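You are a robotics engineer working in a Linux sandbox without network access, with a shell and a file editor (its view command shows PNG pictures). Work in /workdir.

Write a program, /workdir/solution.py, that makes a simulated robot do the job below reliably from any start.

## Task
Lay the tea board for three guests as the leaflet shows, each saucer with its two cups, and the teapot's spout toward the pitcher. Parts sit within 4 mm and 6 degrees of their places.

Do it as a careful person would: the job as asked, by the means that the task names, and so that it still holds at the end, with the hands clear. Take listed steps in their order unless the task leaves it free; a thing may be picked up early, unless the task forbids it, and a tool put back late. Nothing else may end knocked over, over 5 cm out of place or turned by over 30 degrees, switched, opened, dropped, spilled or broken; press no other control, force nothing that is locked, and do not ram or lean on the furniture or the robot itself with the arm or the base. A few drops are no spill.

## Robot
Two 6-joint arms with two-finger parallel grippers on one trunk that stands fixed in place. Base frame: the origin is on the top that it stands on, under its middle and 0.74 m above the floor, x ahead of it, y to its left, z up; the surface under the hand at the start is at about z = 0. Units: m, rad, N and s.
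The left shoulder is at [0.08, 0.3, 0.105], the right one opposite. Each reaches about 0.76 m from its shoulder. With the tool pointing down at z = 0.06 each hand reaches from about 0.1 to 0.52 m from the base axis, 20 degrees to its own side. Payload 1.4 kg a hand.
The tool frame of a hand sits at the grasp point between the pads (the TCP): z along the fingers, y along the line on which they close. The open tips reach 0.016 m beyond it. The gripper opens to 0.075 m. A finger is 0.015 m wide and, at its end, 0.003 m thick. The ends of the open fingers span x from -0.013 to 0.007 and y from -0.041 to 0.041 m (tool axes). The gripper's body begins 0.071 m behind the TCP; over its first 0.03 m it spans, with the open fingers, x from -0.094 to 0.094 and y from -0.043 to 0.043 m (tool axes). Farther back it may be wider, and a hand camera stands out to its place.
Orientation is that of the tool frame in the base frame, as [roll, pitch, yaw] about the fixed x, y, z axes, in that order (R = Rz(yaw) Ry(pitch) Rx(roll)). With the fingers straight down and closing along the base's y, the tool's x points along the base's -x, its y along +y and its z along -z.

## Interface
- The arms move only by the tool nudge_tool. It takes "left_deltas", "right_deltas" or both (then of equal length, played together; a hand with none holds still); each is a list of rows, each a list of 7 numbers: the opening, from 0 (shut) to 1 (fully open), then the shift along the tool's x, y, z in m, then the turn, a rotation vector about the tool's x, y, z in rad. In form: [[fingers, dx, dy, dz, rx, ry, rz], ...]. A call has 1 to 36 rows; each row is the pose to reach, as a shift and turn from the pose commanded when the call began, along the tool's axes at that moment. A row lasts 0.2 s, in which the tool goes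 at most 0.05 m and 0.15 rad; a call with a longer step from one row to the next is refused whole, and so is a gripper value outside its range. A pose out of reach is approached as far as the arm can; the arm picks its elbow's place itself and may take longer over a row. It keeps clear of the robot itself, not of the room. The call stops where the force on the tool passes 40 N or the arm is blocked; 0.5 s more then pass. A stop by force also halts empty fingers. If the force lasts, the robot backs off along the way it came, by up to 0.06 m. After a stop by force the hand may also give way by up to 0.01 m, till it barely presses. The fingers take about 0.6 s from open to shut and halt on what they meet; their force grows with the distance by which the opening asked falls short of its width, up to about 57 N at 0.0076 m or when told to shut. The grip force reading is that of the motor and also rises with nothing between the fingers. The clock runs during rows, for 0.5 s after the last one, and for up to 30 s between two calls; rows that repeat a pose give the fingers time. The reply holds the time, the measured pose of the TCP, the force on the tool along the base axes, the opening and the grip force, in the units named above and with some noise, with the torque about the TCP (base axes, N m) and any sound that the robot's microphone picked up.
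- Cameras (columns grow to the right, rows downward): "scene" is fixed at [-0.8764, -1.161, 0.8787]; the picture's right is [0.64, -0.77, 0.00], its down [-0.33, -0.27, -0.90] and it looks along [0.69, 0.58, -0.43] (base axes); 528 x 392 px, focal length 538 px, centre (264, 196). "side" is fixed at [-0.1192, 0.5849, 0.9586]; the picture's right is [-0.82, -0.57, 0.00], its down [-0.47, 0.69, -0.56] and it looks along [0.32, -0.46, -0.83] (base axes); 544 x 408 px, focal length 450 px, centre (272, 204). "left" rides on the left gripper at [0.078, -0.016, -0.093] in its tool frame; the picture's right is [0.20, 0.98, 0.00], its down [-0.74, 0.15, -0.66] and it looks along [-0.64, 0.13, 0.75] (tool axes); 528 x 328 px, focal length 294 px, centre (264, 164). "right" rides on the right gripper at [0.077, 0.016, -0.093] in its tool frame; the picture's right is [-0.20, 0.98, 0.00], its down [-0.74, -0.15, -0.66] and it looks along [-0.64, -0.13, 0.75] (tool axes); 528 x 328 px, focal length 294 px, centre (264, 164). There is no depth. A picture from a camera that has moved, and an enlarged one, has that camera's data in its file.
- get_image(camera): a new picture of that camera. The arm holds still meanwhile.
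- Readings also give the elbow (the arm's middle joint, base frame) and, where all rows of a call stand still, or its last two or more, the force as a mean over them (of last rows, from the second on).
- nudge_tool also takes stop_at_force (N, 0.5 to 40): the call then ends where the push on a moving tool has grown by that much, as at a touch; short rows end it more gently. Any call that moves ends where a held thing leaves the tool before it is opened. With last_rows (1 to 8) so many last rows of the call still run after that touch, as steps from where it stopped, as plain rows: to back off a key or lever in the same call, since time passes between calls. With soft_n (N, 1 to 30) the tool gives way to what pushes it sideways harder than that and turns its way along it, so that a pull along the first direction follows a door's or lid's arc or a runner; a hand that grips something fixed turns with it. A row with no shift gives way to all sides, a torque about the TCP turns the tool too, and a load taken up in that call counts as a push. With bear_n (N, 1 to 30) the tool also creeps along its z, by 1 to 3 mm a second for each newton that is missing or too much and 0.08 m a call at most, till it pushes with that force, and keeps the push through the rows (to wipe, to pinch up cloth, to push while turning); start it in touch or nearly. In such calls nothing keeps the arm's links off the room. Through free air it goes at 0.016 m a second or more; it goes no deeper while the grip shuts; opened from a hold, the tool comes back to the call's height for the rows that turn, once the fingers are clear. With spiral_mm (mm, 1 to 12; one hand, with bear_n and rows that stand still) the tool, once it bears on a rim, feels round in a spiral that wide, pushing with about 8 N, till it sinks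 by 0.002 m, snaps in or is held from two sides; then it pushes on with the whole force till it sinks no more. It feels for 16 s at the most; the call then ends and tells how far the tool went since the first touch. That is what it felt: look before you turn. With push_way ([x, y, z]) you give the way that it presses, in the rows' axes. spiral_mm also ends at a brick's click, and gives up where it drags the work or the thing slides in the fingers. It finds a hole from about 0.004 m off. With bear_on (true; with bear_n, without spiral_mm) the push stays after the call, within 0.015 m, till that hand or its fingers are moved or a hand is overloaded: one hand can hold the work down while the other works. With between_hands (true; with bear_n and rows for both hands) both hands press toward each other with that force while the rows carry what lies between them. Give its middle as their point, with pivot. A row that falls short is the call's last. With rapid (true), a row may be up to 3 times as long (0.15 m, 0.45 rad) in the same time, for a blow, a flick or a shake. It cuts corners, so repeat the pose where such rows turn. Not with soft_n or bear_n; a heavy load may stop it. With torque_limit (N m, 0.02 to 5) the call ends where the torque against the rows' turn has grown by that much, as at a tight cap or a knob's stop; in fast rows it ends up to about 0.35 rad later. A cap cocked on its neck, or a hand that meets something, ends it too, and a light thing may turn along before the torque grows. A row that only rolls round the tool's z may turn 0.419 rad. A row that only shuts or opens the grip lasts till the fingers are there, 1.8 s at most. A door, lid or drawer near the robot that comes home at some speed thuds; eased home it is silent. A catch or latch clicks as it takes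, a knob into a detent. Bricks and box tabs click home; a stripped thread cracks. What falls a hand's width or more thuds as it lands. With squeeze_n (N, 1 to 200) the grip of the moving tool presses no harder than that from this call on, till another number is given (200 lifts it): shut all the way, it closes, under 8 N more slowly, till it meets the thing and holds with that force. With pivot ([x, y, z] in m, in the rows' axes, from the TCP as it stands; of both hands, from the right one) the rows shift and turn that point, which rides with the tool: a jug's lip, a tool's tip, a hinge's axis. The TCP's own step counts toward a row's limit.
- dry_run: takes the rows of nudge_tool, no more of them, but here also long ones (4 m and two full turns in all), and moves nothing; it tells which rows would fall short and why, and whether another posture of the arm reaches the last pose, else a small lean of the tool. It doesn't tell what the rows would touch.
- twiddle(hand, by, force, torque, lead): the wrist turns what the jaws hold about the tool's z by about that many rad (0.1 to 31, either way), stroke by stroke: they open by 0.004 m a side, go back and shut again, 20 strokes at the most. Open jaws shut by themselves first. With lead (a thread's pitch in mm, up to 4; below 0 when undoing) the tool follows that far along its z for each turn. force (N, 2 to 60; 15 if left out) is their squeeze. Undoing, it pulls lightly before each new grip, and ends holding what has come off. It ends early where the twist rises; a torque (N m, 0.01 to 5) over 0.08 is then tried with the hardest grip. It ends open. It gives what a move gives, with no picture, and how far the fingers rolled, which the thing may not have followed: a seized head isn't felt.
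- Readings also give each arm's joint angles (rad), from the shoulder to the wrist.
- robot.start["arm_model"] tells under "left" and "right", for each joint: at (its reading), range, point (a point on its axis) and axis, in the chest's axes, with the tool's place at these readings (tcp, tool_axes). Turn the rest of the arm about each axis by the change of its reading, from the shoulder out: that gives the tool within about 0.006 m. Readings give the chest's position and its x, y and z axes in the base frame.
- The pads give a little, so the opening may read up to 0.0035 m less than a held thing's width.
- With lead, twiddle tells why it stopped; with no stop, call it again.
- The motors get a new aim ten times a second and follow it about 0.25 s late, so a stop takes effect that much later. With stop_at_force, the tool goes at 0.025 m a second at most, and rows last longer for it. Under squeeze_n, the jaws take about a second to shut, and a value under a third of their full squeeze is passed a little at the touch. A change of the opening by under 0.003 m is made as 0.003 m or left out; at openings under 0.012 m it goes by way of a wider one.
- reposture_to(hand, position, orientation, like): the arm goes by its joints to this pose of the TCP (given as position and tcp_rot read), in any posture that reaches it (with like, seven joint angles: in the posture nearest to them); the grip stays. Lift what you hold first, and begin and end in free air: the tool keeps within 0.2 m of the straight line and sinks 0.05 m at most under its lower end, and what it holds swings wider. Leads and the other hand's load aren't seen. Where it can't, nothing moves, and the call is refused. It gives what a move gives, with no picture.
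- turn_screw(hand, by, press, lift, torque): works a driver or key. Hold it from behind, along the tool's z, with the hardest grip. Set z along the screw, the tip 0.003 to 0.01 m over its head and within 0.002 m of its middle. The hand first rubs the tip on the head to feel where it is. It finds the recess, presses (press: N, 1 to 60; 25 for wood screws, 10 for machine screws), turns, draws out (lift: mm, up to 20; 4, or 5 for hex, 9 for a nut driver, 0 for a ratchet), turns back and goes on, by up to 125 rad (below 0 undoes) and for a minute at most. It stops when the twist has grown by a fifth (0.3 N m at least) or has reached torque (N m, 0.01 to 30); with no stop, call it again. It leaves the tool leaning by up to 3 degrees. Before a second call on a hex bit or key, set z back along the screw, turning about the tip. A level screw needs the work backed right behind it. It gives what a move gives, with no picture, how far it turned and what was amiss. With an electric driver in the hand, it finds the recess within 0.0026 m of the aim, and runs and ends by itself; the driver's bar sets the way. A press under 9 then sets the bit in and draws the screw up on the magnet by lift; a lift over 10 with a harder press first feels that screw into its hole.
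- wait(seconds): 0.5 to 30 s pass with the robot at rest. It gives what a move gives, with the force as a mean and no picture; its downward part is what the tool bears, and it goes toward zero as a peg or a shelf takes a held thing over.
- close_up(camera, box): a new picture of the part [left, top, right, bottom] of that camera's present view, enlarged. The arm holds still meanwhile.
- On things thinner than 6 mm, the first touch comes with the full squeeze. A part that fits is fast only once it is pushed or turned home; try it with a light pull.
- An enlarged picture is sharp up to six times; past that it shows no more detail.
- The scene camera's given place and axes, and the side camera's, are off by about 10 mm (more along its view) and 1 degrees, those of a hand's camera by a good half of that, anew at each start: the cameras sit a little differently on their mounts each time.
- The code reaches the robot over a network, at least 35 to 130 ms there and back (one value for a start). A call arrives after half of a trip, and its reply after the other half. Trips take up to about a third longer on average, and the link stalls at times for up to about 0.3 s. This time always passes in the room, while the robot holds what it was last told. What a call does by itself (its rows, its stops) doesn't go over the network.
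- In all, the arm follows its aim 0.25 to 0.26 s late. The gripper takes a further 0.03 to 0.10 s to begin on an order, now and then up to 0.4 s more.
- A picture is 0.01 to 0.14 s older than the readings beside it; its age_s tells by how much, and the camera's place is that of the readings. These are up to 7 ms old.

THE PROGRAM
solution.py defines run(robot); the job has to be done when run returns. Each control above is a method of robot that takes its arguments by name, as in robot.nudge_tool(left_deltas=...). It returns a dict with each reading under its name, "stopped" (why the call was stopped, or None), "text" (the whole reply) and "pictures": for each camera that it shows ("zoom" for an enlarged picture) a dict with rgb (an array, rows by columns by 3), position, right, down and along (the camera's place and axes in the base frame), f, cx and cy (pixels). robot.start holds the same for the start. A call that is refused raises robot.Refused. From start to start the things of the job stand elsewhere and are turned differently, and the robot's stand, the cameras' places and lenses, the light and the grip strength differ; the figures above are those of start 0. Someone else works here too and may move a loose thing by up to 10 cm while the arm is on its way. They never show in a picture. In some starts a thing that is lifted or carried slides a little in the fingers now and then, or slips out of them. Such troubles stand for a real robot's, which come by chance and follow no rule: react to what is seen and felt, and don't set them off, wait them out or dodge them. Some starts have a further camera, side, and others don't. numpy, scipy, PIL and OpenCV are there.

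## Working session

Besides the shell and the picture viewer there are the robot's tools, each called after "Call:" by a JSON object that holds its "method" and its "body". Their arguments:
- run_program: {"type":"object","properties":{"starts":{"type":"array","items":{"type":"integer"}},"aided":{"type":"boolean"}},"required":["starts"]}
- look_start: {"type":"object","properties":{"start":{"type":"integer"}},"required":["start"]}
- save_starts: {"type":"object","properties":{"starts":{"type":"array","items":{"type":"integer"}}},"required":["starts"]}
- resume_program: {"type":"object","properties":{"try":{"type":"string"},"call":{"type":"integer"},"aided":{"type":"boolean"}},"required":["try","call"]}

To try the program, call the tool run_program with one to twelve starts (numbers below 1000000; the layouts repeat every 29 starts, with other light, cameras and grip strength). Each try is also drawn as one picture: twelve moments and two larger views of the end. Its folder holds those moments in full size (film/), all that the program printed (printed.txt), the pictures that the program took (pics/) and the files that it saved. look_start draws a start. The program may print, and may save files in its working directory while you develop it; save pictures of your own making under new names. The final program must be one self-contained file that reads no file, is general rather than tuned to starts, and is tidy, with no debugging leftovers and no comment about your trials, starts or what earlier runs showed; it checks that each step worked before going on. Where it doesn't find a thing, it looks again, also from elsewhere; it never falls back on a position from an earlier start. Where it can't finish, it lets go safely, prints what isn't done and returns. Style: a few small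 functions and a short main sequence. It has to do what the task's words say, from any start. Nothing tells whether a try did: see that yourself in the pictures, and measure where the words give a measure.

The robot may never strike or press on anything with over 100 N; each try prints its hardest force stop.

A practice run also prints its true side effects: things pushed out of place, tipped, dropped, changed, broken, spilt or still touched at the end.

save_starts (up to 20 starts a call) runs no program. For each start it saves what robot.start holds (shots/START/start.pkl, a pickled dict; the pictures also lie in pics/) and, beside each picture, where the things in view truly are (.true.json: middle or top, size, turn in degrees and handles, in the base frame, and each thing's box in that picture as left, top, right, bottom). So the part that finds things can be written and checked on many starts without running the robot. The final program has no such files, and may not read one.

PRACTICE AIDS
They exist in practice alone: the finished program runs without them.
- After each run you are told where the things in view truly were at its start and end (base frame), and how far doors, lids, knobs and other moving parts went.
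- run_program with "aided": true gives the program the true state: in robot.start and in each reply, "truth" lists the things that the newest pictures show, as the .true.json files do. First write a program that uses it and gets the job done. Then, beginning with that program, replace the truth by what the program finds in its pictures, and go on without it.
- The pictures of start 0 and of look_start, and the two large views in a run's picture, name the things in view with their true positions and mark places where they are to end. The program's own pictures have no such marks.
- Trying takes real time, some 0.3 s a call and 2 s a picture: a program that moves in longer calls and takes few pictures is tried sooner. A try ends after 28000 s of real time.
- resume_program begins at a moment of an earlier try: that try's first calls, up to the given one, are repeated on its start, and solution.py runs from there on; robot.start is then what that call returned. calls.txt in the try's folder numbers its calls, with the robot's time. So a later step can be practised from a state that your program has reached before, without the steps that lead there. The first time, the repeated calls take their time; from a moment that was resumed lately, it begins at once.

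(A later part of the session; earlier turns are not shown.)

View /workdir/runs/037_start122/film.png

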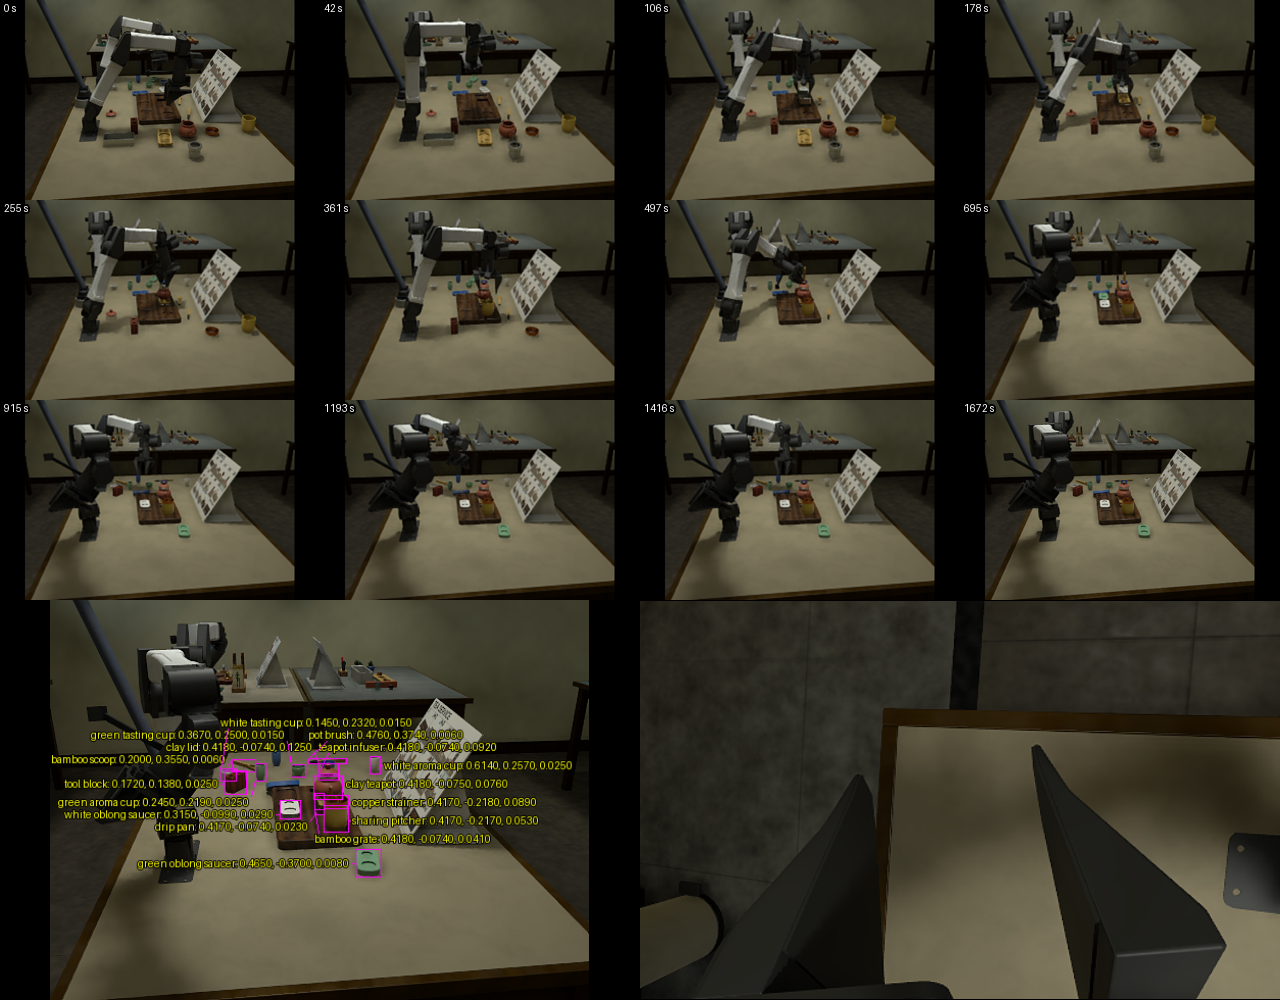

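```bash
cd /workdir/dev; cat src/p8_plan.py
```

```text
# ---------------------------------------------------------------- planning

SCAN = ([[(turn + 22) * DEG, 0, 0, 1.4, -0.7, -1.57] for turn in (85, 46, 7, -32, -70)]
        + [[(turn - 22) * DEG, 0, 0, 1.4, 0.7, 1.57] for turn in (-45, -9, 27, 63, 99)])
PARK = SCAN[-1]


class Relief:
    """The obstacles' heights over the table, widened by each of several margins."""
    CELL, CORNER, SIZE = 2.5 * MM, np.array([-0.4, -1.1]), np.array([560, 880])
    MARGINS = np.array([0.3, 1, 2, 3, 4, 6, 8])

    def __init__(self, solids):
        layers = []
        for cloud in (moved(pose, cloud) for shape, pose in solids for cloud in shape.clouds):
            cells = np.round((cloud[:, :2] - self.CORNER) / self.CELL * 16).astype(np.int32)
            levels = np.linspace(cloud[:, 2].min(), cloud[:, 2].max(), int(np.ptp(cloud[:, 2]) / (3 * MM)) + 2)
            layers += [(top, cv2.convexHull(cells[cloud[:, 2] >= level])) for level, top in zip(levels, levels[1:])]
        self.heights = np.zeros(self.SIZE[::-1], np.float32)
        for top, outline in sorted(layers, key=lambda layer: layer[0]):
            cv2.fillConvexPoly(self.heights, outline, top, shift=4)
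        discs = (np.hypot(*np.mgrid[-8:9, -8:9]) <= r + 0.3 for r in self.MARGINS)
        self.widened = np.dstack([cv2.dilate(self.heights, disc.astype(np.uint8)) for disc in discs])

    def cells(self, points):
        cells = np.clip(((points[..., :2] - self.CORNER) / self.CELL + 0.5).astype(int), 0, self.SIZE - 1)
        return cells[..., 1], cells[..., 0]

    def room(self, clouds, below, arm=None):
        """How far each cloud of points is to the side of whatever comes within `below` of its height."""
        clear = (clouds[..., 2:] - below > self.widened[self.cells(clouds)]).all(-2)
        if arm:
            parked = shift(0.06, -0.3 * arm.sign) @ spin(Z_AXIS, -arm.sign * PARK[0])
            gaps = PARKED_ARM.distance(moved(inv(parked), clouds[..., ::7, :]))
            clear &= gaps.min(-1)[..., None] > self.MARGINS * self.CELL
        return (clear * self.MARGINS).max(-1) * self.CELL


def ways_out(arm, posture):
    """Postures above a posture, and above and nearer to the arm's foot."""
    hand = arm.links(posture)[6]
    inward = arm.base[:2, 3] - hand[:2, 3]
    inward -= unit(inward) * min(np.linalg.norm(inward), 0.3)
    up = np.maximum(np.arange(0.1, 0.33, 0.04) - hand[2, 3], 0.02)
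    hands = [shift(*share * inward, up) @ hand for share in (0, 0.25, 1)] + [standoff(hand)[None]]
    folded = [[posture[0], -0.2, -0.2, 1.4, 0, posture[5]]]
    return np.clip(np.vstack([arm.joints(np.vstack(hands)), folded]), LIMITS[0] + 0.03, LIMITS[1] - 0.03)


def plan_route(world, arm, goal):
    """Postures that lead the arm and its load over everything to the goal posture."""
    relief, body = Relief(world.solids(but=arm.load)), arm.body(max(arm.gap, arm.opening * FULL_GAP))
    if arm.load:
        body = np.vstack([body, moved(arm.load.local, arm.load.shape.skin)])
    postures = np.vstack([arm.q, goal, ways_out(arm, arm.q), ways_out(arm, goal)])
    hands = arm.links(postures)[:, 6, :3, 3]
    costs = 0.15 + np.abs(postures - postures[:, None]).max(-1) + 2 * np.linalg.norm(hands - hands[:, None], axis=-1)

    def tolls(i, j):
        """What a leg costs for each margin from things and table that it doesn't keep; less is asked near the ends."""
        q = np.linspace(postures[i], postures[j], int(np.abs(postures[i] - postures[j]).max() / 0.04) + 4)
        cloud, away = arm.cloud(q, body), arm.links(q)[:, 6, :3, 3] - hands[:2, None]
        for margin, toll in ((0.02, 2), (0.012, 4), (0.006, 8), (0.0025, 30)):
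            margins = np.minimum(0.3 * np.linalg.norm(away, axis=-1).min(0), margin)
            floor = np.minimum(2 * np.linalg.norm(away[..., :2], axis=-1).min(0), 0.005 + 4 * margin) - 3 * MM
            room = np.minimum(relief.room(cloud, margins[:, None, None], arm), arm.headroom(q))
            tight = (room < margins - 2 * MM) | (cloud[..., 2].min(1) < floor)
            if not tight.any():
                return
            yield toll * (1 + tight.sum() / 10)

    checked = set()
    while True:
        route, onward = [0], dijkstra(costs, indices=1, return_predecessors=True)[1]
        while route[-1] != 1:
            route.append(onward[route[-1]])
        leg = next((leg for leg in zip(route, route[1:]) if leg not in checked), None)
        if leg is None:
            note("route", arm, route, tolls)
            return postures[route[1:]]
        checked |= {leg, leg[::-1]}
        costs[leg] = costs[leg[::-1]] = costs[leg] + sum(tolls(*leg))


def lookouts(world, arms, point):
    """Postures that have a point in a camera's picture, best in its middle, from different sides: (arm, posture)."""
    relief, options = Relief(world.solids()), []
    turns, tilts = np.arange(0, 360, 20)[:, None] * DEG, np.arange(-20, 51, 10) * DEG
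    aims = shift(*point) @ spin(Z_AXIS, turns) @ spin(Y_AXIS, np.pi - tilts)
    for arm, (right, down) in product(arms, ((0, 0), (-0.14, -0.06), (0.14, -0.06), (0, -0.1))):
        postures = arm.joints(aims @ shift(*-(arm.camera.local @ shift(right, down, 0.3))[:3, 3]))
        easy = (leeway(postures) > 0.05) & (arm.headroom(postures) > 0.012) & (arm.sign * postures[..., 0] > -1.2)
        for i, j in np.argwhere(easy):
            drawback = tilts[j] + 0.02 / leeway(postures[i, j]) + 10 * np.hypot(right, down)
            options.append((drawback, turns[i, 0], arm, postures[i, j]))
    chosen = []
    for _, turn, arm, posture in sorted(options, key=lambda option: option[0]):
        if all(np.cos(turn - other) < 0.7 for other in chosen):
            if relief.room(arm.cloud(posture, arm.body(FULL_GAP)), 0.03, arm) > 0.019:
                chosen.append(turn)
                yield arm, posture


def effort(arm, hands, gap, lift, relief, most=2000, below=0.5 * MM):
    """How awkward each of the hand's poses is, with its ways in and out; infinite where it can't be had."""
    ways = np.stack([hands, standoff(hands, 0.4), standoff(hands), shift(z=lift) @ hands]).reshape(4, -1, 4, 4)
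    near = np.flatnonzero(leeway(arm.joints(ways[0])) > 0.005)
    postures = arm.joints(ways[:, near])
    headroom = arm.headroom(postures).min(0)
    slack = leeway(postures).min(0) * (headroom > 0)
    tilt, across = np.arccos(-ways[0, near, 2, 2].clip(-1, 1)), np.maximum(-arm.sign * postures[0, :, 0] - 0.8, 0)
    strain = 0.02 / np.maximum(slack, 1e-9) + 0.4 * tilt ** 2 + across + 200 * np.maximum(0.012 - headroom, 0)
    for tried in arm.tried:
        strain += 0.8 * np.exp(-np.sum(((ways[0, near] - tried) / [0.6, 0.6, 0.6, 0.04]) ** 2, (1, 2)))
    cost, body = np.full(ways.shape[1], np.inf), arm.body(gap)
    for k in np.argsort(strain)[:min(most, np.sum(slack > 0.005))]:
        room = relief.room(arm.cloud(postures[:3, k], body), below, arm).min()
        cost[near[k]] = strain[k] + 2.5 * MM / room if room else np.inf
    return cost.reshape(hands.shape[:-2])


@dataclass
class Move:
    """An arm takes a thing at `pick` and sets it down, held at `grip`, on its seat or else at `spot`."""
    cost: float
    arm: Arm
    pick: np.ndarray
    level: np.ndarray
    grip: np.ndarray
    spot: np.ndarray = None
    kind: Kind = None


def best_move(arm, picks, first, grips, last, spot=None):
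    """The easiest move, from the efforts of the grips at both of its ends."""
    costs = first.min(0) + last.min(0)
    k = costs.argmin()
    i, j = first[:, k].argmin(), last[:, k].argmin()
    return Move(costs[k], arm, picks[i, k], grips[i % len(grips), k], grips[j, k], spot)


def room_at(thing, poses, relief):
    """How far the thing would be from everything else at each of these poses."""
    return relief.room(moved(poses, thinned(thing.shape.skin, 12 * MM)) * [1, 1, 0], -0.1 * MM)


def free_spots(world, thing, relief, attitude):
    """Poses, in random order, in which the thing can be set down on bare table, well away from its edges."""
    x, y, yaw = np.random.default_rng(0).uniform([0.12, -0.4, 0], [0.52, 0.4, 2 * np.pi], (3000, 3)).T
    spots = flat(x, y, 0, yaw) @ attitude
    return spots[(room_at(thing, spots, relief) > 0.014) & (np.abs(y - world.things["board"].pose[1, 3]) < 0.55)]


def nearest_spot(world, arm):
    """A spot on the table where an arm can easily set down what it holds."""
    thing, relief = arm.load, Relief(world.solids(but=arm.load))
    rest, gap = thing.kind.rest, thing.kind.free_gap
    thing.turn(min(thing.kind.alike, key=lambda turn: (rest @ inv(thing.local @ turn))[2, 2]))
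    lowest = moved(rest @ inv(thing.local), arm.body(gap))[:, 2].min()
    spots = shift(z=max(-lowest, 0)) @ free_spots(world, thing, relief, rest)
    costs = effort(arm, shift(z=4 * MM) @ spots @ inv(thing.local), gap, 0.02, relief, most=300)
    if not np.isfinite(costs).any():
        raise Failed(f"there is no room for the {thing.name}")
    return spots[np.argmin(costs + 2 * np.linalg.norm(spots[:, :3, 3] - thing.middle, axis=1))]


def surroundings(world, thing):
    """What the open hand keeps clear of as it takes a thing: the thing too, unless it may overhang the fingers."""
    overhangs = thing.toppled or thing.kind.stick and thing.parent
    itself = [] if overhangs else [(thing.shape, shift(z=2 * MM) @ thing.pose)]
    return Relief(world.solids(but=thing) + itself)


def snugness(arm, thing, grips):
    """How much more awkward than the best each grip is, by the room that the resting thing leaves the open hand."""
    rest, body = thing.kind.rest, arm.body(thing.kind.open_gap)
    room = Relief([(thing.shape, shift(z=2 * MM) @ rest)]).room(moved(rest @ grips, body), 0.5 * MM)
    costs = 2.5 * MM / np.maximum(room, 1 * MM)
    return np.where(room > 1 * MM, costs - costs.min(), np.inf)


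def plan_move(world, arms, thing, aside=False):
    """The move that takes the thing to its seat or, failing that, to a spot from where one does."""
    if thing.toppled:
        return plan_righting(world, arms, thing)
    kind, relief, around = thing.kind, Relief(world.solids(but=thing)), surroundings(world, thing)
    grips, _ = kind.grips()
    picks, drawbacks = kind.grips((0, -0.5, 0.5, -1, 1) if kind.lean else (0,))
    here = {arm: effort(arm, thing.pose @ picks, kind.open_gap, thing.way_up, around) + drawbacks for arm in arms}
    there = {arm: effort(arm, shift(z=kind.drop * MM) @ thing.target @ grips, kind.free_gap, 0.055, relief)
             for arm in arms}
    best = min((best_move(arm, picks, here[arm], grips, there[arm]) for arm in arms), key=lambda move: move.cost)
    best.cost = np.inf if aside else best.cost

    def leg(spot, ends):
        """The easiest move between a spot and the place where the grips have the efforts `ends`."""
        moves = []
        for arm in arms:
            some = np.argsort(ends[arm].min(0))[:min(12, np.isfinite(ends[arm].min(0)).sum())]
            costs = effort(arm, spot @ grips[:, some], kind.free_gap, 0.02, relief, most=6)
            if np.isfinite(costs).any():
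                moves.append(best_move(arm, picks[:, some], ends[arm][:, some], grips[:, some], costs, spot))
        return min(moves, key=lambda move: move.cost, default=None)

    later = {arm: there[arm] + snugness(arm, thing, grips[0]) for arm in arms}
    least = sum(min(costs.min() for costs in ends.values()) for ends in (here, later)) + 1.6
    for spot in free_spots(world, thing, relief, kind.rest)[:400] if best.cost > least else []:
        second = leg(spot, later)
        first = second and second.cost + 1 < best.cost and leg(spot, here)
        if first and first.cost + second.cost + 0.6 < best.cost:
            best, first.cost = first, first.cost + second.cost + 0.6
        if best.cost < least + 0.3:
            break
    note("plan", thing, here, there, best)
    return best


def attitudes(thing):
    """Poses in which a toppled thing is let go, with drawbacks: upright, turned so that it tips on, or as it lies."""
    kind, angle, axis = thing.kind, np.arccos(thing.up[2].clip(-1, 1)), unit(np.cross(thing.up + 1e-9, [0, 0, 1]))
    axes = (spin(Z_AXIS, np.arange(0, 360, 30) * DEG) @ thing.pose)[:, :3, 0] if angle > 160 * DEG else [axis]
    tall = thing.shape.high[2] > 0.55 * kind.width * MM and not kind.stick
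    if kind.stick:
        partly = [(54 * DEG, thing.pose[:3, 2] * np.copysign(1, thing.pose[:3, 2] @ axis), 0.018, 2)]
    elif tall:
        partly = [(75 * DEG, other, 0, 2) for other in axes if angle > 100 * DEG]
    else:
        partly = [(0.6 * angle, other, 0.01 + 0.005 * angle, 2) for other in axes]
    for turn, axis, height, drawback in [(angle, axis, 0, 0), *partly, (0, axis, 0, 4 if tall else 7)]:
        attitude = pose_of(np.r_[0, 0, 0, turn * axis]) @ shift(*-thing.middle) @ thing.pose
        attitude[2, 3] += height - moved(attitude, np.vstack(thing.shape.lumps))[:, 2].min()
        yield attitude, drawback + 50 * moved(attitude, thing.shape.middle[None])[0, 2]


def plan_righting(world, arms, thing):
    """The move that stands a toppled thing up, or gets it to where it can be stood up."""
    relief, moves = Relief(world.solids(but=thing)), [Move(np.inf, *[None] * 4)]
    gap = thing.kind.free_gap if thing.kind.stick else FULL_GAP
    clasps, body = list(thing.kind.clasps(thing.shape)), thinned(arms[0].body(gap), 10 * MM)
    *turned, (unturned, _) = options = list(attitudes(thing))

    def over_table(attitude, grips):
        return grips[moved(attitude @ grips, body)[..., 2].min(-1) > 0]

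    def ease_of_turning(spot):
        return min(effort(arm, spot @ turning, gap, 0.02, relief, most=3).min(initial=np.inf) for arm in arms)

    turning = np.vstack([over_table(attitude, over_table(unturned, grips))
                         for attitude, _ in turned for _, grips in clasps])
    for attitude, drawback in options:
        spots = free_spots(world, thing, relief, attitude)[:80]
        later = drawback + np.array([ease_of_turning(spot) if attitude is unturned else 0.0 for spot in spots])
        good = later < later.min(initial=np.inf) + 0.4
        spots, later = spots[good], later[good]
        for arm, (kind, grips) in product(arms, clasps):
            grips = over_table(attitude, grips)
            picks = effort(arm, thing.pose @ grips, kind.open_gap, thing.way_up, relief)
            picks += 3 * np.abs((thing.pose @ grips)[:, 2, 1])
            for k in np.argsort(picks)[:min(20, np.isfinite(picks).sum() * len(spots))]:
                costs = picks[k] + later + effort(arm, spots @ grips[k], kind.free_gap, 0.02, relief, most=4)
                moves.append(Move(costs.min(), arm, *[grips[k]] * 3, spots[costs.argmin()], kind))
    best = min(moves, key=lambda move: move.cost)
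    note("righting", thing, best)
    return best


def plan_drag(world, arms, thing, move):
    """How fingertips, pressed onto a thing, drag it to where it is far easier to take: (arm, press, way), or None."""
    kind, relief, best = thing.kind, Relief(world.solids(but=thing)), (np.inf, None)
    if thing.parent or thing.fallen or not kind.hollows:
        return None
    if move.cost < np.inf:
        best = effort(move.arm, thing.pose @ move.pick, kind.open_gap, 0.02, relief) - 1, None
    presses, grips = kind.presses(), kind.grips()[0]
    presses = presses[thing.shape.distance(moved(presses, thinned(arms[0].body(0), 4 * MM))).min(-1) > 0]
    at_start = {arm: effort(arm, thing.pose @ presses, 0, 0.02, relief) for arm in arms}
    for turn, far in product(np.arange(0, 360, 20) * DEG, (0.03, 0.06, 0.09)):
        way = shift(*np.outer([np.cos(turn), np.sin(turn)], np.linspace(0, far, 5))) @ thing.pose
        room = room_at(thing, way, relief)
        if room.min() < min(room[0], 0.005) or room[-1] < 0.007 or way[-1, 0, 3] < 0.12:
            continue
        taking = min(effort(arm, way[-1] @ grips, kind.open_gap, 0.02, relief, most=60).min() for arm in arms)
        for arm in arms:
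            some = np.argsort(at_start[arm])[:20]
            costs = np.max([at_start[arm][some], *effort(arm, way[[2, 4], None] @ presses[some], 0, 0.02, relief)], 0)
            option = costs.min() + taking + 3 * far, (arm, presses[some[costs.argmin()]], way[-1] @ inv(way[0]))
            best = min(best, option, key=lambda option: option[0])
    note("drag", thing, best)
    return best[1]
```

```bash
cd /workdir/dev; cat src/p2b_models.py; sed -n 1,260p src/p6_world.py
```

```text
def board_shape():
    saucers = [pocket((-60, y), 25.8, 49.8, 17.8, 20.5, 25, 1.5) for y in (-113, 0, 113)]
    return Shape(slab(100, 180, [(17, 0), (17, 23), (15, 25)]), *saucers, well((42, -118), 24, 20, 25, 1.5),
                 pocket((42, 25), 29.8, 62.8, 11.6, 8, 25, 1.5), pocket((42, 140), 33.7, 15.7, 6, 14, 25, 1.5))


def grate_shape():
    slots = [Bar([(z, x - 1.7, x + 1.7, -17.6, 17.6) for z in (-1, 17.7)], cut=True)
             for x in (-51, -42, -33, 33, 42, 51)]
    return Shape(slab(62.1, 29.1, [(6.3, 0), (7.4, 1.2), (7.4, 6.2), (10.9, 6.2), (10.9, 16.6), (10, 17.5)]),
                 well((0, 0), 22.7, 13, 17.5, 0.8), *slots)


def teapot_shape():
    body = [(20.6, 0), (21.6, 1), (21.6, 5.7), (28.6, 9), (36, 19), (37.4, 29), (35.6, 38), (31.1, 46), (26, 50.8),
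            (26, 60.8), (21.8, 60.8), (21.8, 51), (30, 38), (30, 22), (18, 8)]
    handle = [(-31, 43), (-48.5, 51.5), (-60.4, 42.8), (-60.9, 33.4), (-55.2, 23.3), (-45.9, 19.2), (-33, 16.7)]
    spout = [(34, 23.8, 7.8), (48.1, 30.2, 6.3), (54.2, 43.6, 5), (64.3, 56.2, 3.6)]
    return Shape(Sweep(body), Tube([(x, z, 3.6) for x, z in handle]), Tube(spout))


def scoop_shape():
    outline = [(84.4, 6.3, 4.9), (98, 11.1, 4.8), (127.6, 11.2, 0.8), (138, 6, -6)]
    walls = [Bar([(z, -6, top, *sorted((side * y, side * (y - 2.3)))) for z, y, top in outline[:3]])
             for side in (-1, 1)]
    return Shape(peg(HANDLE), Bar([(z, -6, -2.2, -y, y) for z, y, _ in outline]), *walls)


def finger_shape(side, extra=0.0):
    sections = [(-58, -72, 6.8, 2.8, 24.5), (-38, -49.3, 6.8, 1.8, 17.1), (-18, -32, 6.6, 0.7, 8.5),
                (2, -14.7, 6.3, -0.3, 4.1), (13.9 + extra, -4.7, 6, 0, 2.6)]
    return Shape(Bar([(z, x0 - extra, x1 + extra, *sorted((side * (y0 - extra), side * (y1 + extra))))
                      for z, x0, x1, y0, y1 in sections]))


def finger_points(gap):
    return np.vstack([(FINGER_BODY + [0, gap / 2, 0]) * [1, side, 1] for side in FINGERS])


HANDLE = [(0, 4), (2, 6), (84.3, 6)]
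SHAPES = {
    "board": board_shape(),
    "pan": Shape(slab(62, 29, [(10.7, 0), (10.7, 29.4), (7.9, 29.4), (7.9, 3.4)])),
    "grate": grate_shape(),
    "teapot": teapot_shape(),
    "infuser": Shape(Sweep([(19.3, 0), (21.3, 2.5), (21.3, 38), (26, 38), (26, 46.9), (24.9, 48), (17.9, 48),
                            (17.9, 2)])),
    "lid": Shape(Sweep([(15, 0), (17.3, 2.2), (17.3, 7), (26, 7), (26, 10.2), (16.8, 14.9), (6.4, 17.4), (7.1, 20),
                        (7.1, 29.6), (4, 32)])),
    "pitcher": Shape(Sweep([(23.1, 0), (23.1, 6.1), (26.9, 13), (28.4, 20), (28.6, 65.8), (25.2, 65.8), (25, 22),
                            (19.6, 8.5)], lip=(5.8, 0.31, 45))),
    "strainer": Shape(Sweep([(22.4, 0), (23.8, 1.2), (23.8, 7), (28.9, 7), (28.9, 19), (26.2, 19), (17.1, 3.3)])),
    "block": Shape(slab(33, 15, [(5.5, 0), (5.5, 49), (4.5, 50)]),
                   *(peg([(10, 6.4), (48.4, 6.4), (50, 8), (51, 8)], x, cut=True) for x in (-18, 18))),
    "scoop": scoop_shape(),
    "brush": Shape(peg(HANDLE), Sweep([(5.2, 84), (5.2, 96), (5.7, 110), (4, 121), (0.8, 130)])),
    "saucer": Shape(slab(49.1, 25.1, [(17.1, 0), (17.1, 12.6), (15.6, 14.1)]),
                    well((-27, 0), 12, 9.2, 14.1, 1.1), well((22, 0), 15, 9.2, 14.1, 1.1)),
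    "aroma cup": Shape(Sweep([(11.3, 0), (11.3, 5.6), (15.4, 13.4), (15.8, 49), (14.8, 50), (13.1, 50), (13, 18),
                              (9, 9)])),
    "tasting cup": Shape(Sweep([(14.4, 0), (14.4, 6.4), (21.7, 13.8), (23, 20), (23.5, 29.5), (20.8, 29.5), (17, 14),
                                (11.7, 7)])),
}
TINTED = {"brush": Shape(peg([(0, 6), (96, 6)]))}
FINGERS = {side: finger_shape(side) for side in (-1, 1)}
FINGER_SCREENS = {side: finger_shape(side, extra=1.5) for side in (-1, 1)}
FINGER_HEEL = Shape(Bar([(-66, -94, -45, 2, 25), (-47, -94, -45, 2, 21), (-44, -72, -45, 2, 20),
                         (-33, -50, -45, 1, 16)]))
FINGER_BODY = np.vstack([FINGERS[1].clouds[0] + [0, 0, 1.8 * MM], FINGERS[1].skin,
                         thinned(FINGER_HEEL.creases[0], 6 * MM)])
PALM = box((-94, -62, -90), (10, 62, -56))
LINK_SCREENS = {1: box((-40, -45, -40), (40, 45, 300)), 2: box((-30, -40, -20), (280, 40, 100)),
                3: box((-40, -40, -40), (115, 40, 80)), 6: box((-82, -38, -205), (-6, 38, -90))}
HAND_BODY = np.vstack([crust((-94, -45, -101), (8, 45, -68)), crust((-80, -35, -205), (-8, 35, -95), 20),
                       crust((-8, -22, -150), (80, 22, -115), 20)])
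FOREARM_BODY = crust((-30, -35, 20), (280, 35, 95), 35)
CAMERA_BODY = crust((-14, -11, -25), (14, 11, 2), 8)
LEAFLET = Shape(Bar([(0, -3, 150, -215, 215), (280, 115, 150, -215, 215)]))
FOOT = Shape(slab(36, 100, [(2, 0), (2, 4)]), Sweep([(45, 0), (45, 150)]))
POLE = Shape(Sweep([(50, 0), (50, 40)], at=(-5, 0)), Tube([(-5, 30, 32), (-5, 80, 32), (-60, 400, 32)]))
# The robot keeps these balls round its hand (x, y, z, radius) off its trunk and its upper arm.
HAND_BALLS = np.array([(-7, 34, -5, 44), (-7, -34, -5, 44), (-61, 36, -68, 60), (-61, -36, -68, 60), (0, 50, -57, 41),
                       (0, -50, -57, 41), (-44, 0, -151, 46), (78, -16, -117, 42)]) * MM
TRUNK = Shape(*(Bar([(z, 47, 73, y - 82, y + 82) for z in (-50, 43)]) for y in (-300, 300)),
              Tube([(-5, -50, 21), (-5, 90, 21)]))
UPPER_ARM_BODY = Tube([(-4, 0, 22), (-4, 264, 22)])
PARKED_ARM = Shape(Sweep([(65, -9), (65, 500)], core=(170, 0), at=(165, 0)))


# ---------------------------------------------------------------- the things

@dataclass
class Kind:
    """How a part is held and seated (mm), and what looks alike in it."""
    width: float = 0      # between the fingers
    depth: float = 0      # how far it sinks into its seat
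    holds: tuple = ()     # where the fingertips take it as it rests, best first: (along its length, height)
    lean: float = 0       # by how many degrees the fingers may be out of level as they take it
    sides: int = 24       # from how many sides it can be taken
    ways: int = 1         # in how many turns it looks and fits alike; 0 for any
    faces: int = 1        # how many turns can be mistaken for one another
    drop: float = 0       # how far above its seat it is let go
    stick: float = 0      # for what rests lying: how far its middle is from its foot
    hollows: tuple = ()   # where fingertips can drag it: (along its length, height)
    waist: tuple = ()     # where else it can be taken when it has toppled: (width, height)
    squeeze: float = 20   # how hard it is held (N)

    @cached_property
    def rest(self):
        """Its pose when it rests on the table at the origin."""
        lying = shift(z=6 * MM) @ spin(Y_AXIS, -np.pi / 2) @ shift(z=-self.stick * MM)
        return lying if self.stick else np.eye(4)

    @cached_property
    def turns(self):
        """The turns that can be mistaken for one another, along its own axes."""
        return inv(self.rest) @ spin(Z_AXIS, np.linspace(0, 2 * np.pi, self.faces, endpoint=False)) @ self.rest

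    @cached_property
    def alike(self):
        """The turns that make no difference."""
        return spin(Z_AXIS, np.linspace(0, 2 * np.pi, self.ways or 1, endpoint=False))

    @property
    def open_gap(self):
        return min((self.width + (11 if self.stick else 16)) * MM, FULL_GAP)

    @property
    def free_gap(self):
        return min((self.width + (24 if self.stick else 14)) * MM, FULL_GAP)

    def grips(self, leans=(0,)):
        """The hand's poses on it and their drawbacks. Those in one column hold it alike."""
        tilt, turn = np.arange(-45, 71, 5) * DEG, np.linspace(0, 2 * np.pi, self.sides, endpoint=False)[:, None]
        slide, tips = np.transpose(self.holds)[..., None, None] * MM
        lean = np.reshape(leans, (-1, 1, 1, 1, 1)) * self.lean * DEG
        height = np.maximum(tips, 1.2 * MM + (self.open_gap / 2 + 3 * MM) * np.abs(np.sin(lean)))
        height = height + 6.7 * MM * np.cos(tilt) + 6 * MM * np.abs(np.sin(tilt))
        grips = flat(slide, 0, height, turn) @ spin(X_AXIS, lean) @ spin(Y_AXIS, np.pi - tilt) @ inv(PINCH)
        grips = self.alike[:, None, None, None] @ inv(self.rest) @ grips
        drawback = 10 * np.abs(slide - slide[0]) + 0.6 * (tips > tips[0]) + 4 * np.abs(lean)
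        rows = len(leans) * (self.ways or self.sides)
        return grips.reshape(rows, -1, 4, 4), np.broadcast_to(drawback, grips.shape[:-2]).reshape(rows, -1)

    def clasps(self, shape):
        """The ways to take it along each of its axes when it has toppled: (its kind as taken that way, grips)."""
        around = spin(X_AXIS, [[0], [np.pi]]) @ spin(Y_AXIS, np.arange(0, 360, 10) * DEG) @ inv(PINCH)
        turns = np.linspace(0, np.pi, self.sides // 2, endpoint=False)[:, None, None]
        (slide, tips), (length, _, tallness) = self.holds[0], (shape.high - shape.low) / MM
        ways = [(tallness, shift(*shape.middle) @ spin(X_AXIS, np.pi / 2) @ around)]
        for width, height in filter(None, ((self.width, tips + 5), self.waist)):
            across = inv(self.rest) @ flat(slide * MM, 0, height * MM, turns) @ around
            ways += [(width, across)] + [(length, spin(Z_AXIS, np.pi / 2) @ across)] * (self.sides == 2)
        for width, grips in ways:
            if width < 68:
                kind = replace(self, width=width, squeeze=40)
                fingers = np.vstack([finger_points(gap) for gap in ((width + 5) * MM, kind.open_gap)])
                yield kind, grips[shape.distance(moved(grips, fingers)).min(-1) > 0]

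    def presses(self):
        """The poses of a shut hand whose tips are just over the floor of a hollow."""
        turn, lean, tilt = np.mgrid[0:360:15, -30:31:15, -30:61:10].reshape(3, -1, 1) * DEG
        x, floor = np.reshape(self.hollows, (-1, 2)).T * MM
        height = floor + 1 * MM + 5.5 * MM * np.abs(np.sin(tilt)) + 2.6 * MM * np.abs(np.sin(lean))
        presses = flat(x, 0, height, turn) @ spin(X_AXIS, lean) @ spin(Y_AXIS, np.pi - tilt) @ inv(TIP)
        return (inv(self.rest) @ presses).reshape(-1, 4, 4)


FULL_GAP = 0.075
PINCH, TIP = shift(z=9 * MM), shift(0.6 * MM, 0, 15.7 * MM)
KINDS = {
    "board": Kind(faces=2),
    "pan": Kind(58, 17, ((0, 23), (25, 23)), lean=6, sides=2, ways=2, hollows=((0, 3.4),), waist=(58, 14), squeeze=40),
    "grate": Kind(58, 6, ((0, 8.3), (25, 8.3)), lean=5, sides=2, ways=2, hollows=((0, 13),), waist=(58, 8), squeeze=40),
    "teapot": Kind(52, 4.5, ((0, 51), (0, 54)), faces=6, waist=(43, -2)),
    "infuser": Kind(52, 38, ((0, 39), (0, 41)), ways=0, waist=(42.6, 20)),
    "lid": Kind(14, 7, ((0, 20), (0, 24)), ways=0, waist=(52, 8.5)),
    "pitcher": Kind(57, 5, ((0, 52), (0, 59)), faces=10, waist=(57, 32)),
    "strainer": Kind(58, 7, ((0, 11.5), (0, 13.5)), ways=0, hollows=((0, 3.3),), waist=(58, 9.5)),
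    "block": Kind(30, 11, ((0, 35), (16, 35), (0, 43)), lean=14, sides=2, ways=2, waist=(30, 22), squeeze=45),
    "scoop": Kind(12, 40, ((24, 2.5), (7, 2.5), (33, 2.5), (-5, 2.5)), lean=16, sides=2, faces=2, drop=22, stick=69,
                  hollows=((0, 12),), waist=(12, 3.5)),
    "brush": Kind(12, 40, ((3, 2.5), (-14, 2.5)), lean=16, sides=2, ways=4, faces=2, drop=22, stick=48,
                  hollows=((0, 12),)),
    "saucer": Kind(50, 4.5, ((0, 7.5), (-22, 7.5), (22, 7.5)), lean=5, sides=2, faces=2,
                   hollows=((22, 9.2), (-27, 9.2)), waist=(50, 4), squeeze=40),
    "aroma cup": Kind(31, 5, ((0, 37), (0, 44)), lean=10, ways=0, waist=(31, 25)),
    "tasting cup": Kind(46, 5, ((0, 20), (0, 24)), ways=0, hollows=((0, 7),), waist=(45, 17)),
}
IN_FINGERS = np.array([1.2 * MM, 0.5 * MM, 1.2 * MM, 1.2 * DEG, 2.5 * DEG, 1.2 * DEG])
ON_TABLE = np.array([1.2 * MM, 1.2 * MM, 0, 0, 0, 2.5 * DEG])
ON_SEAT, FALLEN = spread(1 * MM, 1.2 * DEG), spread(1.2 * MM, 2.5 * DEG)
IN_SEAT = np.array([0.4 * MM, 0.4 * MM, 0.2 * MM, 0.2 * DEG, 0.2 * DEG, 1 * DEG])


class Thing(Frame):
    """A part with its pose, and the seat on another part where it belongs."""

    def __init__(self, filter, name, colour, support=None, seat=None):
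        super().__init__(filter, np.eye(4), np.zeros(6))
        self.name, self.colour, self.support, self.seat = name, colour, support, seat
        model = next(key for key in SHAPES if name.endswith(key))
        self.shape, self.tinted, self.kind = SHAPES[model], TINTED.get(model, SHAPES[model]), KINDS[model]
        self.known = self.placed = self.held = self.fallen = False
        self.seen_at = None

    @property
    def target(self):
        return self.support.pose @ self.seat

    @property
    def stack(self):
        """The parts that are to be under it."""
        return [self.support, *self.support.stack] if self.support.support else []

    @property
    def stray(self):
        """How far it is to the side of its place on the board, by the play of its seat and of all under it."""
        lowest_first = [*self.stack[::-1], self]
        place = np.linalg.multi_dot([lowest_first[0].support.pose, *(part.seat for part in lowest_first)])
        return (self.pose - place)[:2] @ [0, 0, self.kind.depth * MM, 1]

    @property
    def middle(self):
        return moved(self.pose, self.shape.middle[None])[0]

    @property
    def up(self):
        """Where the side points that is on top when it rests."""
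        ups = (self.pose @ self.kind.alike @ inv(self.kind.rest))[:, :3, 2]
        return ups[ups[:, 2].argmax()]

    @property
    def toppled(self):
        return self.parent is None and self.up[2] < np.cos(25 * DEG)

    @property
    def way_up(self):
        """How far it has to rise to be clear of what it stands on or in."""
        return 0.015 + (self.kind.depth * MM if self.parent else 0.02 * self.fallen)

    def fits(self, allowance=1.0, height=0.0):
        """Whether it is in its seat, or that high over it."""
        miss = np.abs(step_of(inv(self.target @ shift(z=height)) @ self.pose))
        lifted = miss[2] + miss[3:5] @ self.shape.foot[::-1]
        errors = np.hypot(*miss[:2]), lifted, np.hypot(*miss[3:5]), miss[5] * (self.kind.ways > 0)
        return (errors < allowance * spread(2.8 * MM, 3.5 * DEG)[1:5]).all()

    def is_seated(self, allowance=1.0):
        in_seat = self.known and self.parent is self.support and self.fits(allowance)
        return in_seat and np.linalg.norm(self.stray) < 3.5 * MM * allowance

    def play(self):
        """The covariance of a small chance shift, as far as what bears it lets it go."""
        if self.held:
            return about(inv(self.local) @ PINCH, IN_FINGERS)
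        if self.parent:
            return about(np.eye(4), IN_SEAT if self.placed else ON_SEAT)
        if self.fallen:
            return about(shift(*self.shape.middle), FALLEN * np.r_[[1] * 5, self.kind.ways > 0])
        return about(inv(self.kind.rest), ON_TABLE * np.r_[[1] * 5, self.kind.ways > 0])

    def turn(self, turn):
        """Takes it to be turned another way."""
        self.local = self.local @ turn
        self.filter.replace(self.span, adjoint(inv(turn)) @ np.eye(len(self.filter.cov))[self.span])

    def hold(self, hand, level, grip):
        """Fixes it to a hand that has taken it near the grip `level`, which is like `grip`, and has squared it."""
        miss = step_of(inv(self.pose @ level @ PINCH) @ hand.pose @ PINCH) * [1, 0, 1, 0, 1, 0]
        self.parent, self.local = hand, PINCH @ inv(grip @ PINCH @ pose_of(miss))
        self.held, self.placed, self.fallen = True, False, False
        self.filter.reset(self.span, self.play())

    def release(self, support):
        """Leaves it on its support, or else on the table."""
        pose, self.held = self.pose, False
        if support:
            self.bed()
        elif self.lie_at(pose, FALLEN).up[2] > np.cos(10 * DEG):
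            self.rest_at(pose, ON_TABLE)

    def rest_at(self, pose, sigma):
        """Takes it to rest on the table, near a pose."""
        spot = max(pose @ self.kind.alike @ inv(self.kind.rest), key=lambda spot: spot[2, 2].round(3))
        self.parent, self.local, self.fallen = None, flat(*spot[:2, 3], 0, heading(spot)) @ self.kind.rest, False
        sigma = sigma * np.r_[[1] * 5, self.kind.ways > 0] + spread(0.2 * MM, 0.002)
        self.filter.reset(self.span, about(inv(self.kind.rest), sigma))
        return self

    def lie_at(self, pose, sigma):
        """Takes it to have fallen, and to lie on anything, near a pose."""
        self.parent, self.local, self.fallen = None, pose, True
        self.filter.reset(self.span, about(inv(pose) @ shift(*self.middle), sigma))
        return self

    def bed(self):
        """Takes it to lie in its seat; a round seat leaves it its turn."""
        turn = heading(inv(self.target) @ self.pose) * (self.kind.sides > 2)
        self.parent, self.local = self.support, self.seat @ spin(Z_AXIS, turn)
        self.filter.reset(self.span, about(np.eye(4), 1.6 * IN_SEAT))

    def lose(self):
        self.seen_at = self.local = self.pose
        self.parent, self.known, self.placed, self.held = None, False, False, False


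def table_setting(filter):
    """The board and its parts, in the leaflet's order."""
    things = {"board": Thing(filter, "board", RED)}

    def add(name, colour, support, x=0.0, y=0.0, z=0.0, yaw=0.0):
        things[name] = Thing(filter, name, colour, things[support], flat(x * MM, y * MM, z * MM, yaw * DEG))

    add("pan", GREY, "board", 42, 25, 8, -90)
    add("grate", YELLOW, "pan", z=23.7)
    add("teapot", RED, "grate", z=13)
    add("infuser", GREY, "teapot", z=22.8)
    add("lid", RED, "infuser", z=41)
    add("pitcher", YELLOW, "board", 42, -118, 20, 90)
    add("strainer", RED, "pitcher", z=58.8)
    add("block", RED, "board", 42, 140, 14)
    add("scoop", YELLOW, "block", 18, z=10, yaw=180)
    add("brush", YELLOW, "block", -18, z=10)
    guests = (("green", GREEN, 113), ("white", GREY, 0), ("blue", BLUE, -113))
    for guest, colour, y in guests:
        add(f"{guest} saucer", colour, "board", -60, y, 20.5, -90)
    for cup, x in (("aroma cup", -27), ("tasting cup", 22)):
        for guest, colour, _ in guests:
            add(f"{guest} {cup}", colour, f"{guest} saucer", x, z=9.2)
    return things


# ---------------------------------------------------------------- seeing

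CELL = 5 * MM
GROUND = np.mgrid[-0.2:0.9:CELL, -1:1:CELL, 0:1].T[0]
ANYWHERE = np.array([0.1, 0.1, 0, 0, 0, 1.0])
GUESSED = np.array([7 * MM, 7 * MM, 0, 0, 0, 0.2])
TUMBLED = np.array([6 * MM, 6 * MM, 10 * MM, 0.25, 0.25, 0.25])
TUMBLES = np.array([[spin(Z_AXIS, yaw * DEG) @ spin(Y_AXIS, tilt * DEG) @ spin(Z_AXIS, roll * DEG)
                     for roll in (0, 90, 180, 270)]
                    for tilt in (0, 55, 90, 125, 180) for yaw in range(0, 360 if tilt % 180 else 90, 30)])
BLOCK_TOP = np.array([(-18, 0, 50), (0, 0, 50), (18, 0, 50)]) * MM
ASTRAY = np.diag(spread(2.5 * MM, 0.5 * DEG) ** 2)


def footprint(shape, pose, cell, size):
    """The shape from above, in a square picture centred on the origin."""
```

```bash
cd /workdir/dev; cat ov.py; ls ../runs/037_start122/pics | sed -n '1,1000p' | grep -E "^(54[0-9]|66[0-4])" | grep png | tr '\n' ' '; python ov.py 037_start122 660 662 664 547 2>&1 | tail -3
```

```text
"""ov.py run call[r][:thing]... : overlays from looks.pkl, enlarged round a thing"""
import sys,pickle,types; from core import *; from mont import mont,Image; from replay import records,files
def pickles(path):
    f=open(path,'rb'); out=[]
    while True:
        try: out.append(pickle.load(f))
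        except EOFError: return out
def looks(run): return {c:l for l in pickles(f'{run}/looks.pkl') for c in range(l['call'],l['last']+1)}
def scene(run,c,l,R):
    W=World(); p=dict(next(iter(R[c][2]['pictures'].values())),rgb=np.array(Image.open(files(run)[c]))[...,:3]); name=R[c][1]['camera']; W.fixtures.append((LEAFLET,l['leaflet']))
    N=types.SimpleNamespace; arms=[N(q=0,gap=g,assume=lambda q:0,screens=lambda gap,L=L,H=H:Arm.screens(N(hand=N(pose=H),foot=N(pose=np.eye(4)),chain=N(links=L)),gap)) for s,(L,H,g) in l['links'].items() if s==name or name in('scene','side')]
    for n,T in l['poses'].items(): W.things[n].local,W.things[n].known=T,True
    return W,View(N(pose=l['cameras'][name]),p,arms)
def draw(W,v,focus=None,size=640,marks=True):
    back=v.room; c,s=np.zeros(2),size/v.size[0]; h=int(size*v.size[1]/v.size[0])
    if focus:
        t=W.things[focus]; u=v.pixels(moved(back@t.pose,t.shape.skin)); w=np.ptp(u,axis=0).max()*1.25+20; s=size/w; c=(u.min(0)+u.max(0))/2-w/2; h=size
    g=(v.rgb/max(np.percentile(v.rgb,99),60)).clip(0,1)**0.6*255
    im=cv2.warpAffine(g.astype('u1'),np.array([[s,0,-c[0]*s],[0,s,-c[1]*s]]),(size,h),flags=cv2.INTER_CUBIC)
    for t in W.known() if marks else []:
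        T=back@t.pose
        if not v.contains(moved(T,t.shape.skin)).any(): continue
        for u in (v.pixels(moved(T,v.edges(t.shape,T,W.screens(v,t))[0]))-c)*s: cv2.circle(im,(int(u[0]*16),int(u[1]*16)),14,(255,255,0) if t.name==focus else (0,255,255),-1,cv2.LINE_AA,4)
    return im
if __name__=='__main__':
    run='/workdir/runs/'+sys.argv[1]; L=looks(run); R=records(run); ims=[]; size=640 if len(sys.argv)<7 else 500
    for a in sys.argv[2:]:
        c,_,f=a.partition(':'); raw=c.endswith('r'); c=min(L,key=lambda k:abs(k-int(c.rstrip('r')))); im=draw(*scene(run,c,L[c],R),f.replace('_',' ') or None,size,marks=not raw); cv2.putText(im,str(c),(5,20),0,.7,(255,0,255),2); ims.append(im)
    h=max(i.shape[0] for i in ims); ims=[np.pad(i,((0,h-i.shape[0]),(0,0),(0,0))) for i in ims]
    Image.fromarray(mont(ims,2 if len(ims)<5 else 3)).save('a.png')
540_left.png 541_zoom.png 542_zoom.png 544_left.png 545_zoom.png 546_zoom.png 660_left.png 
```

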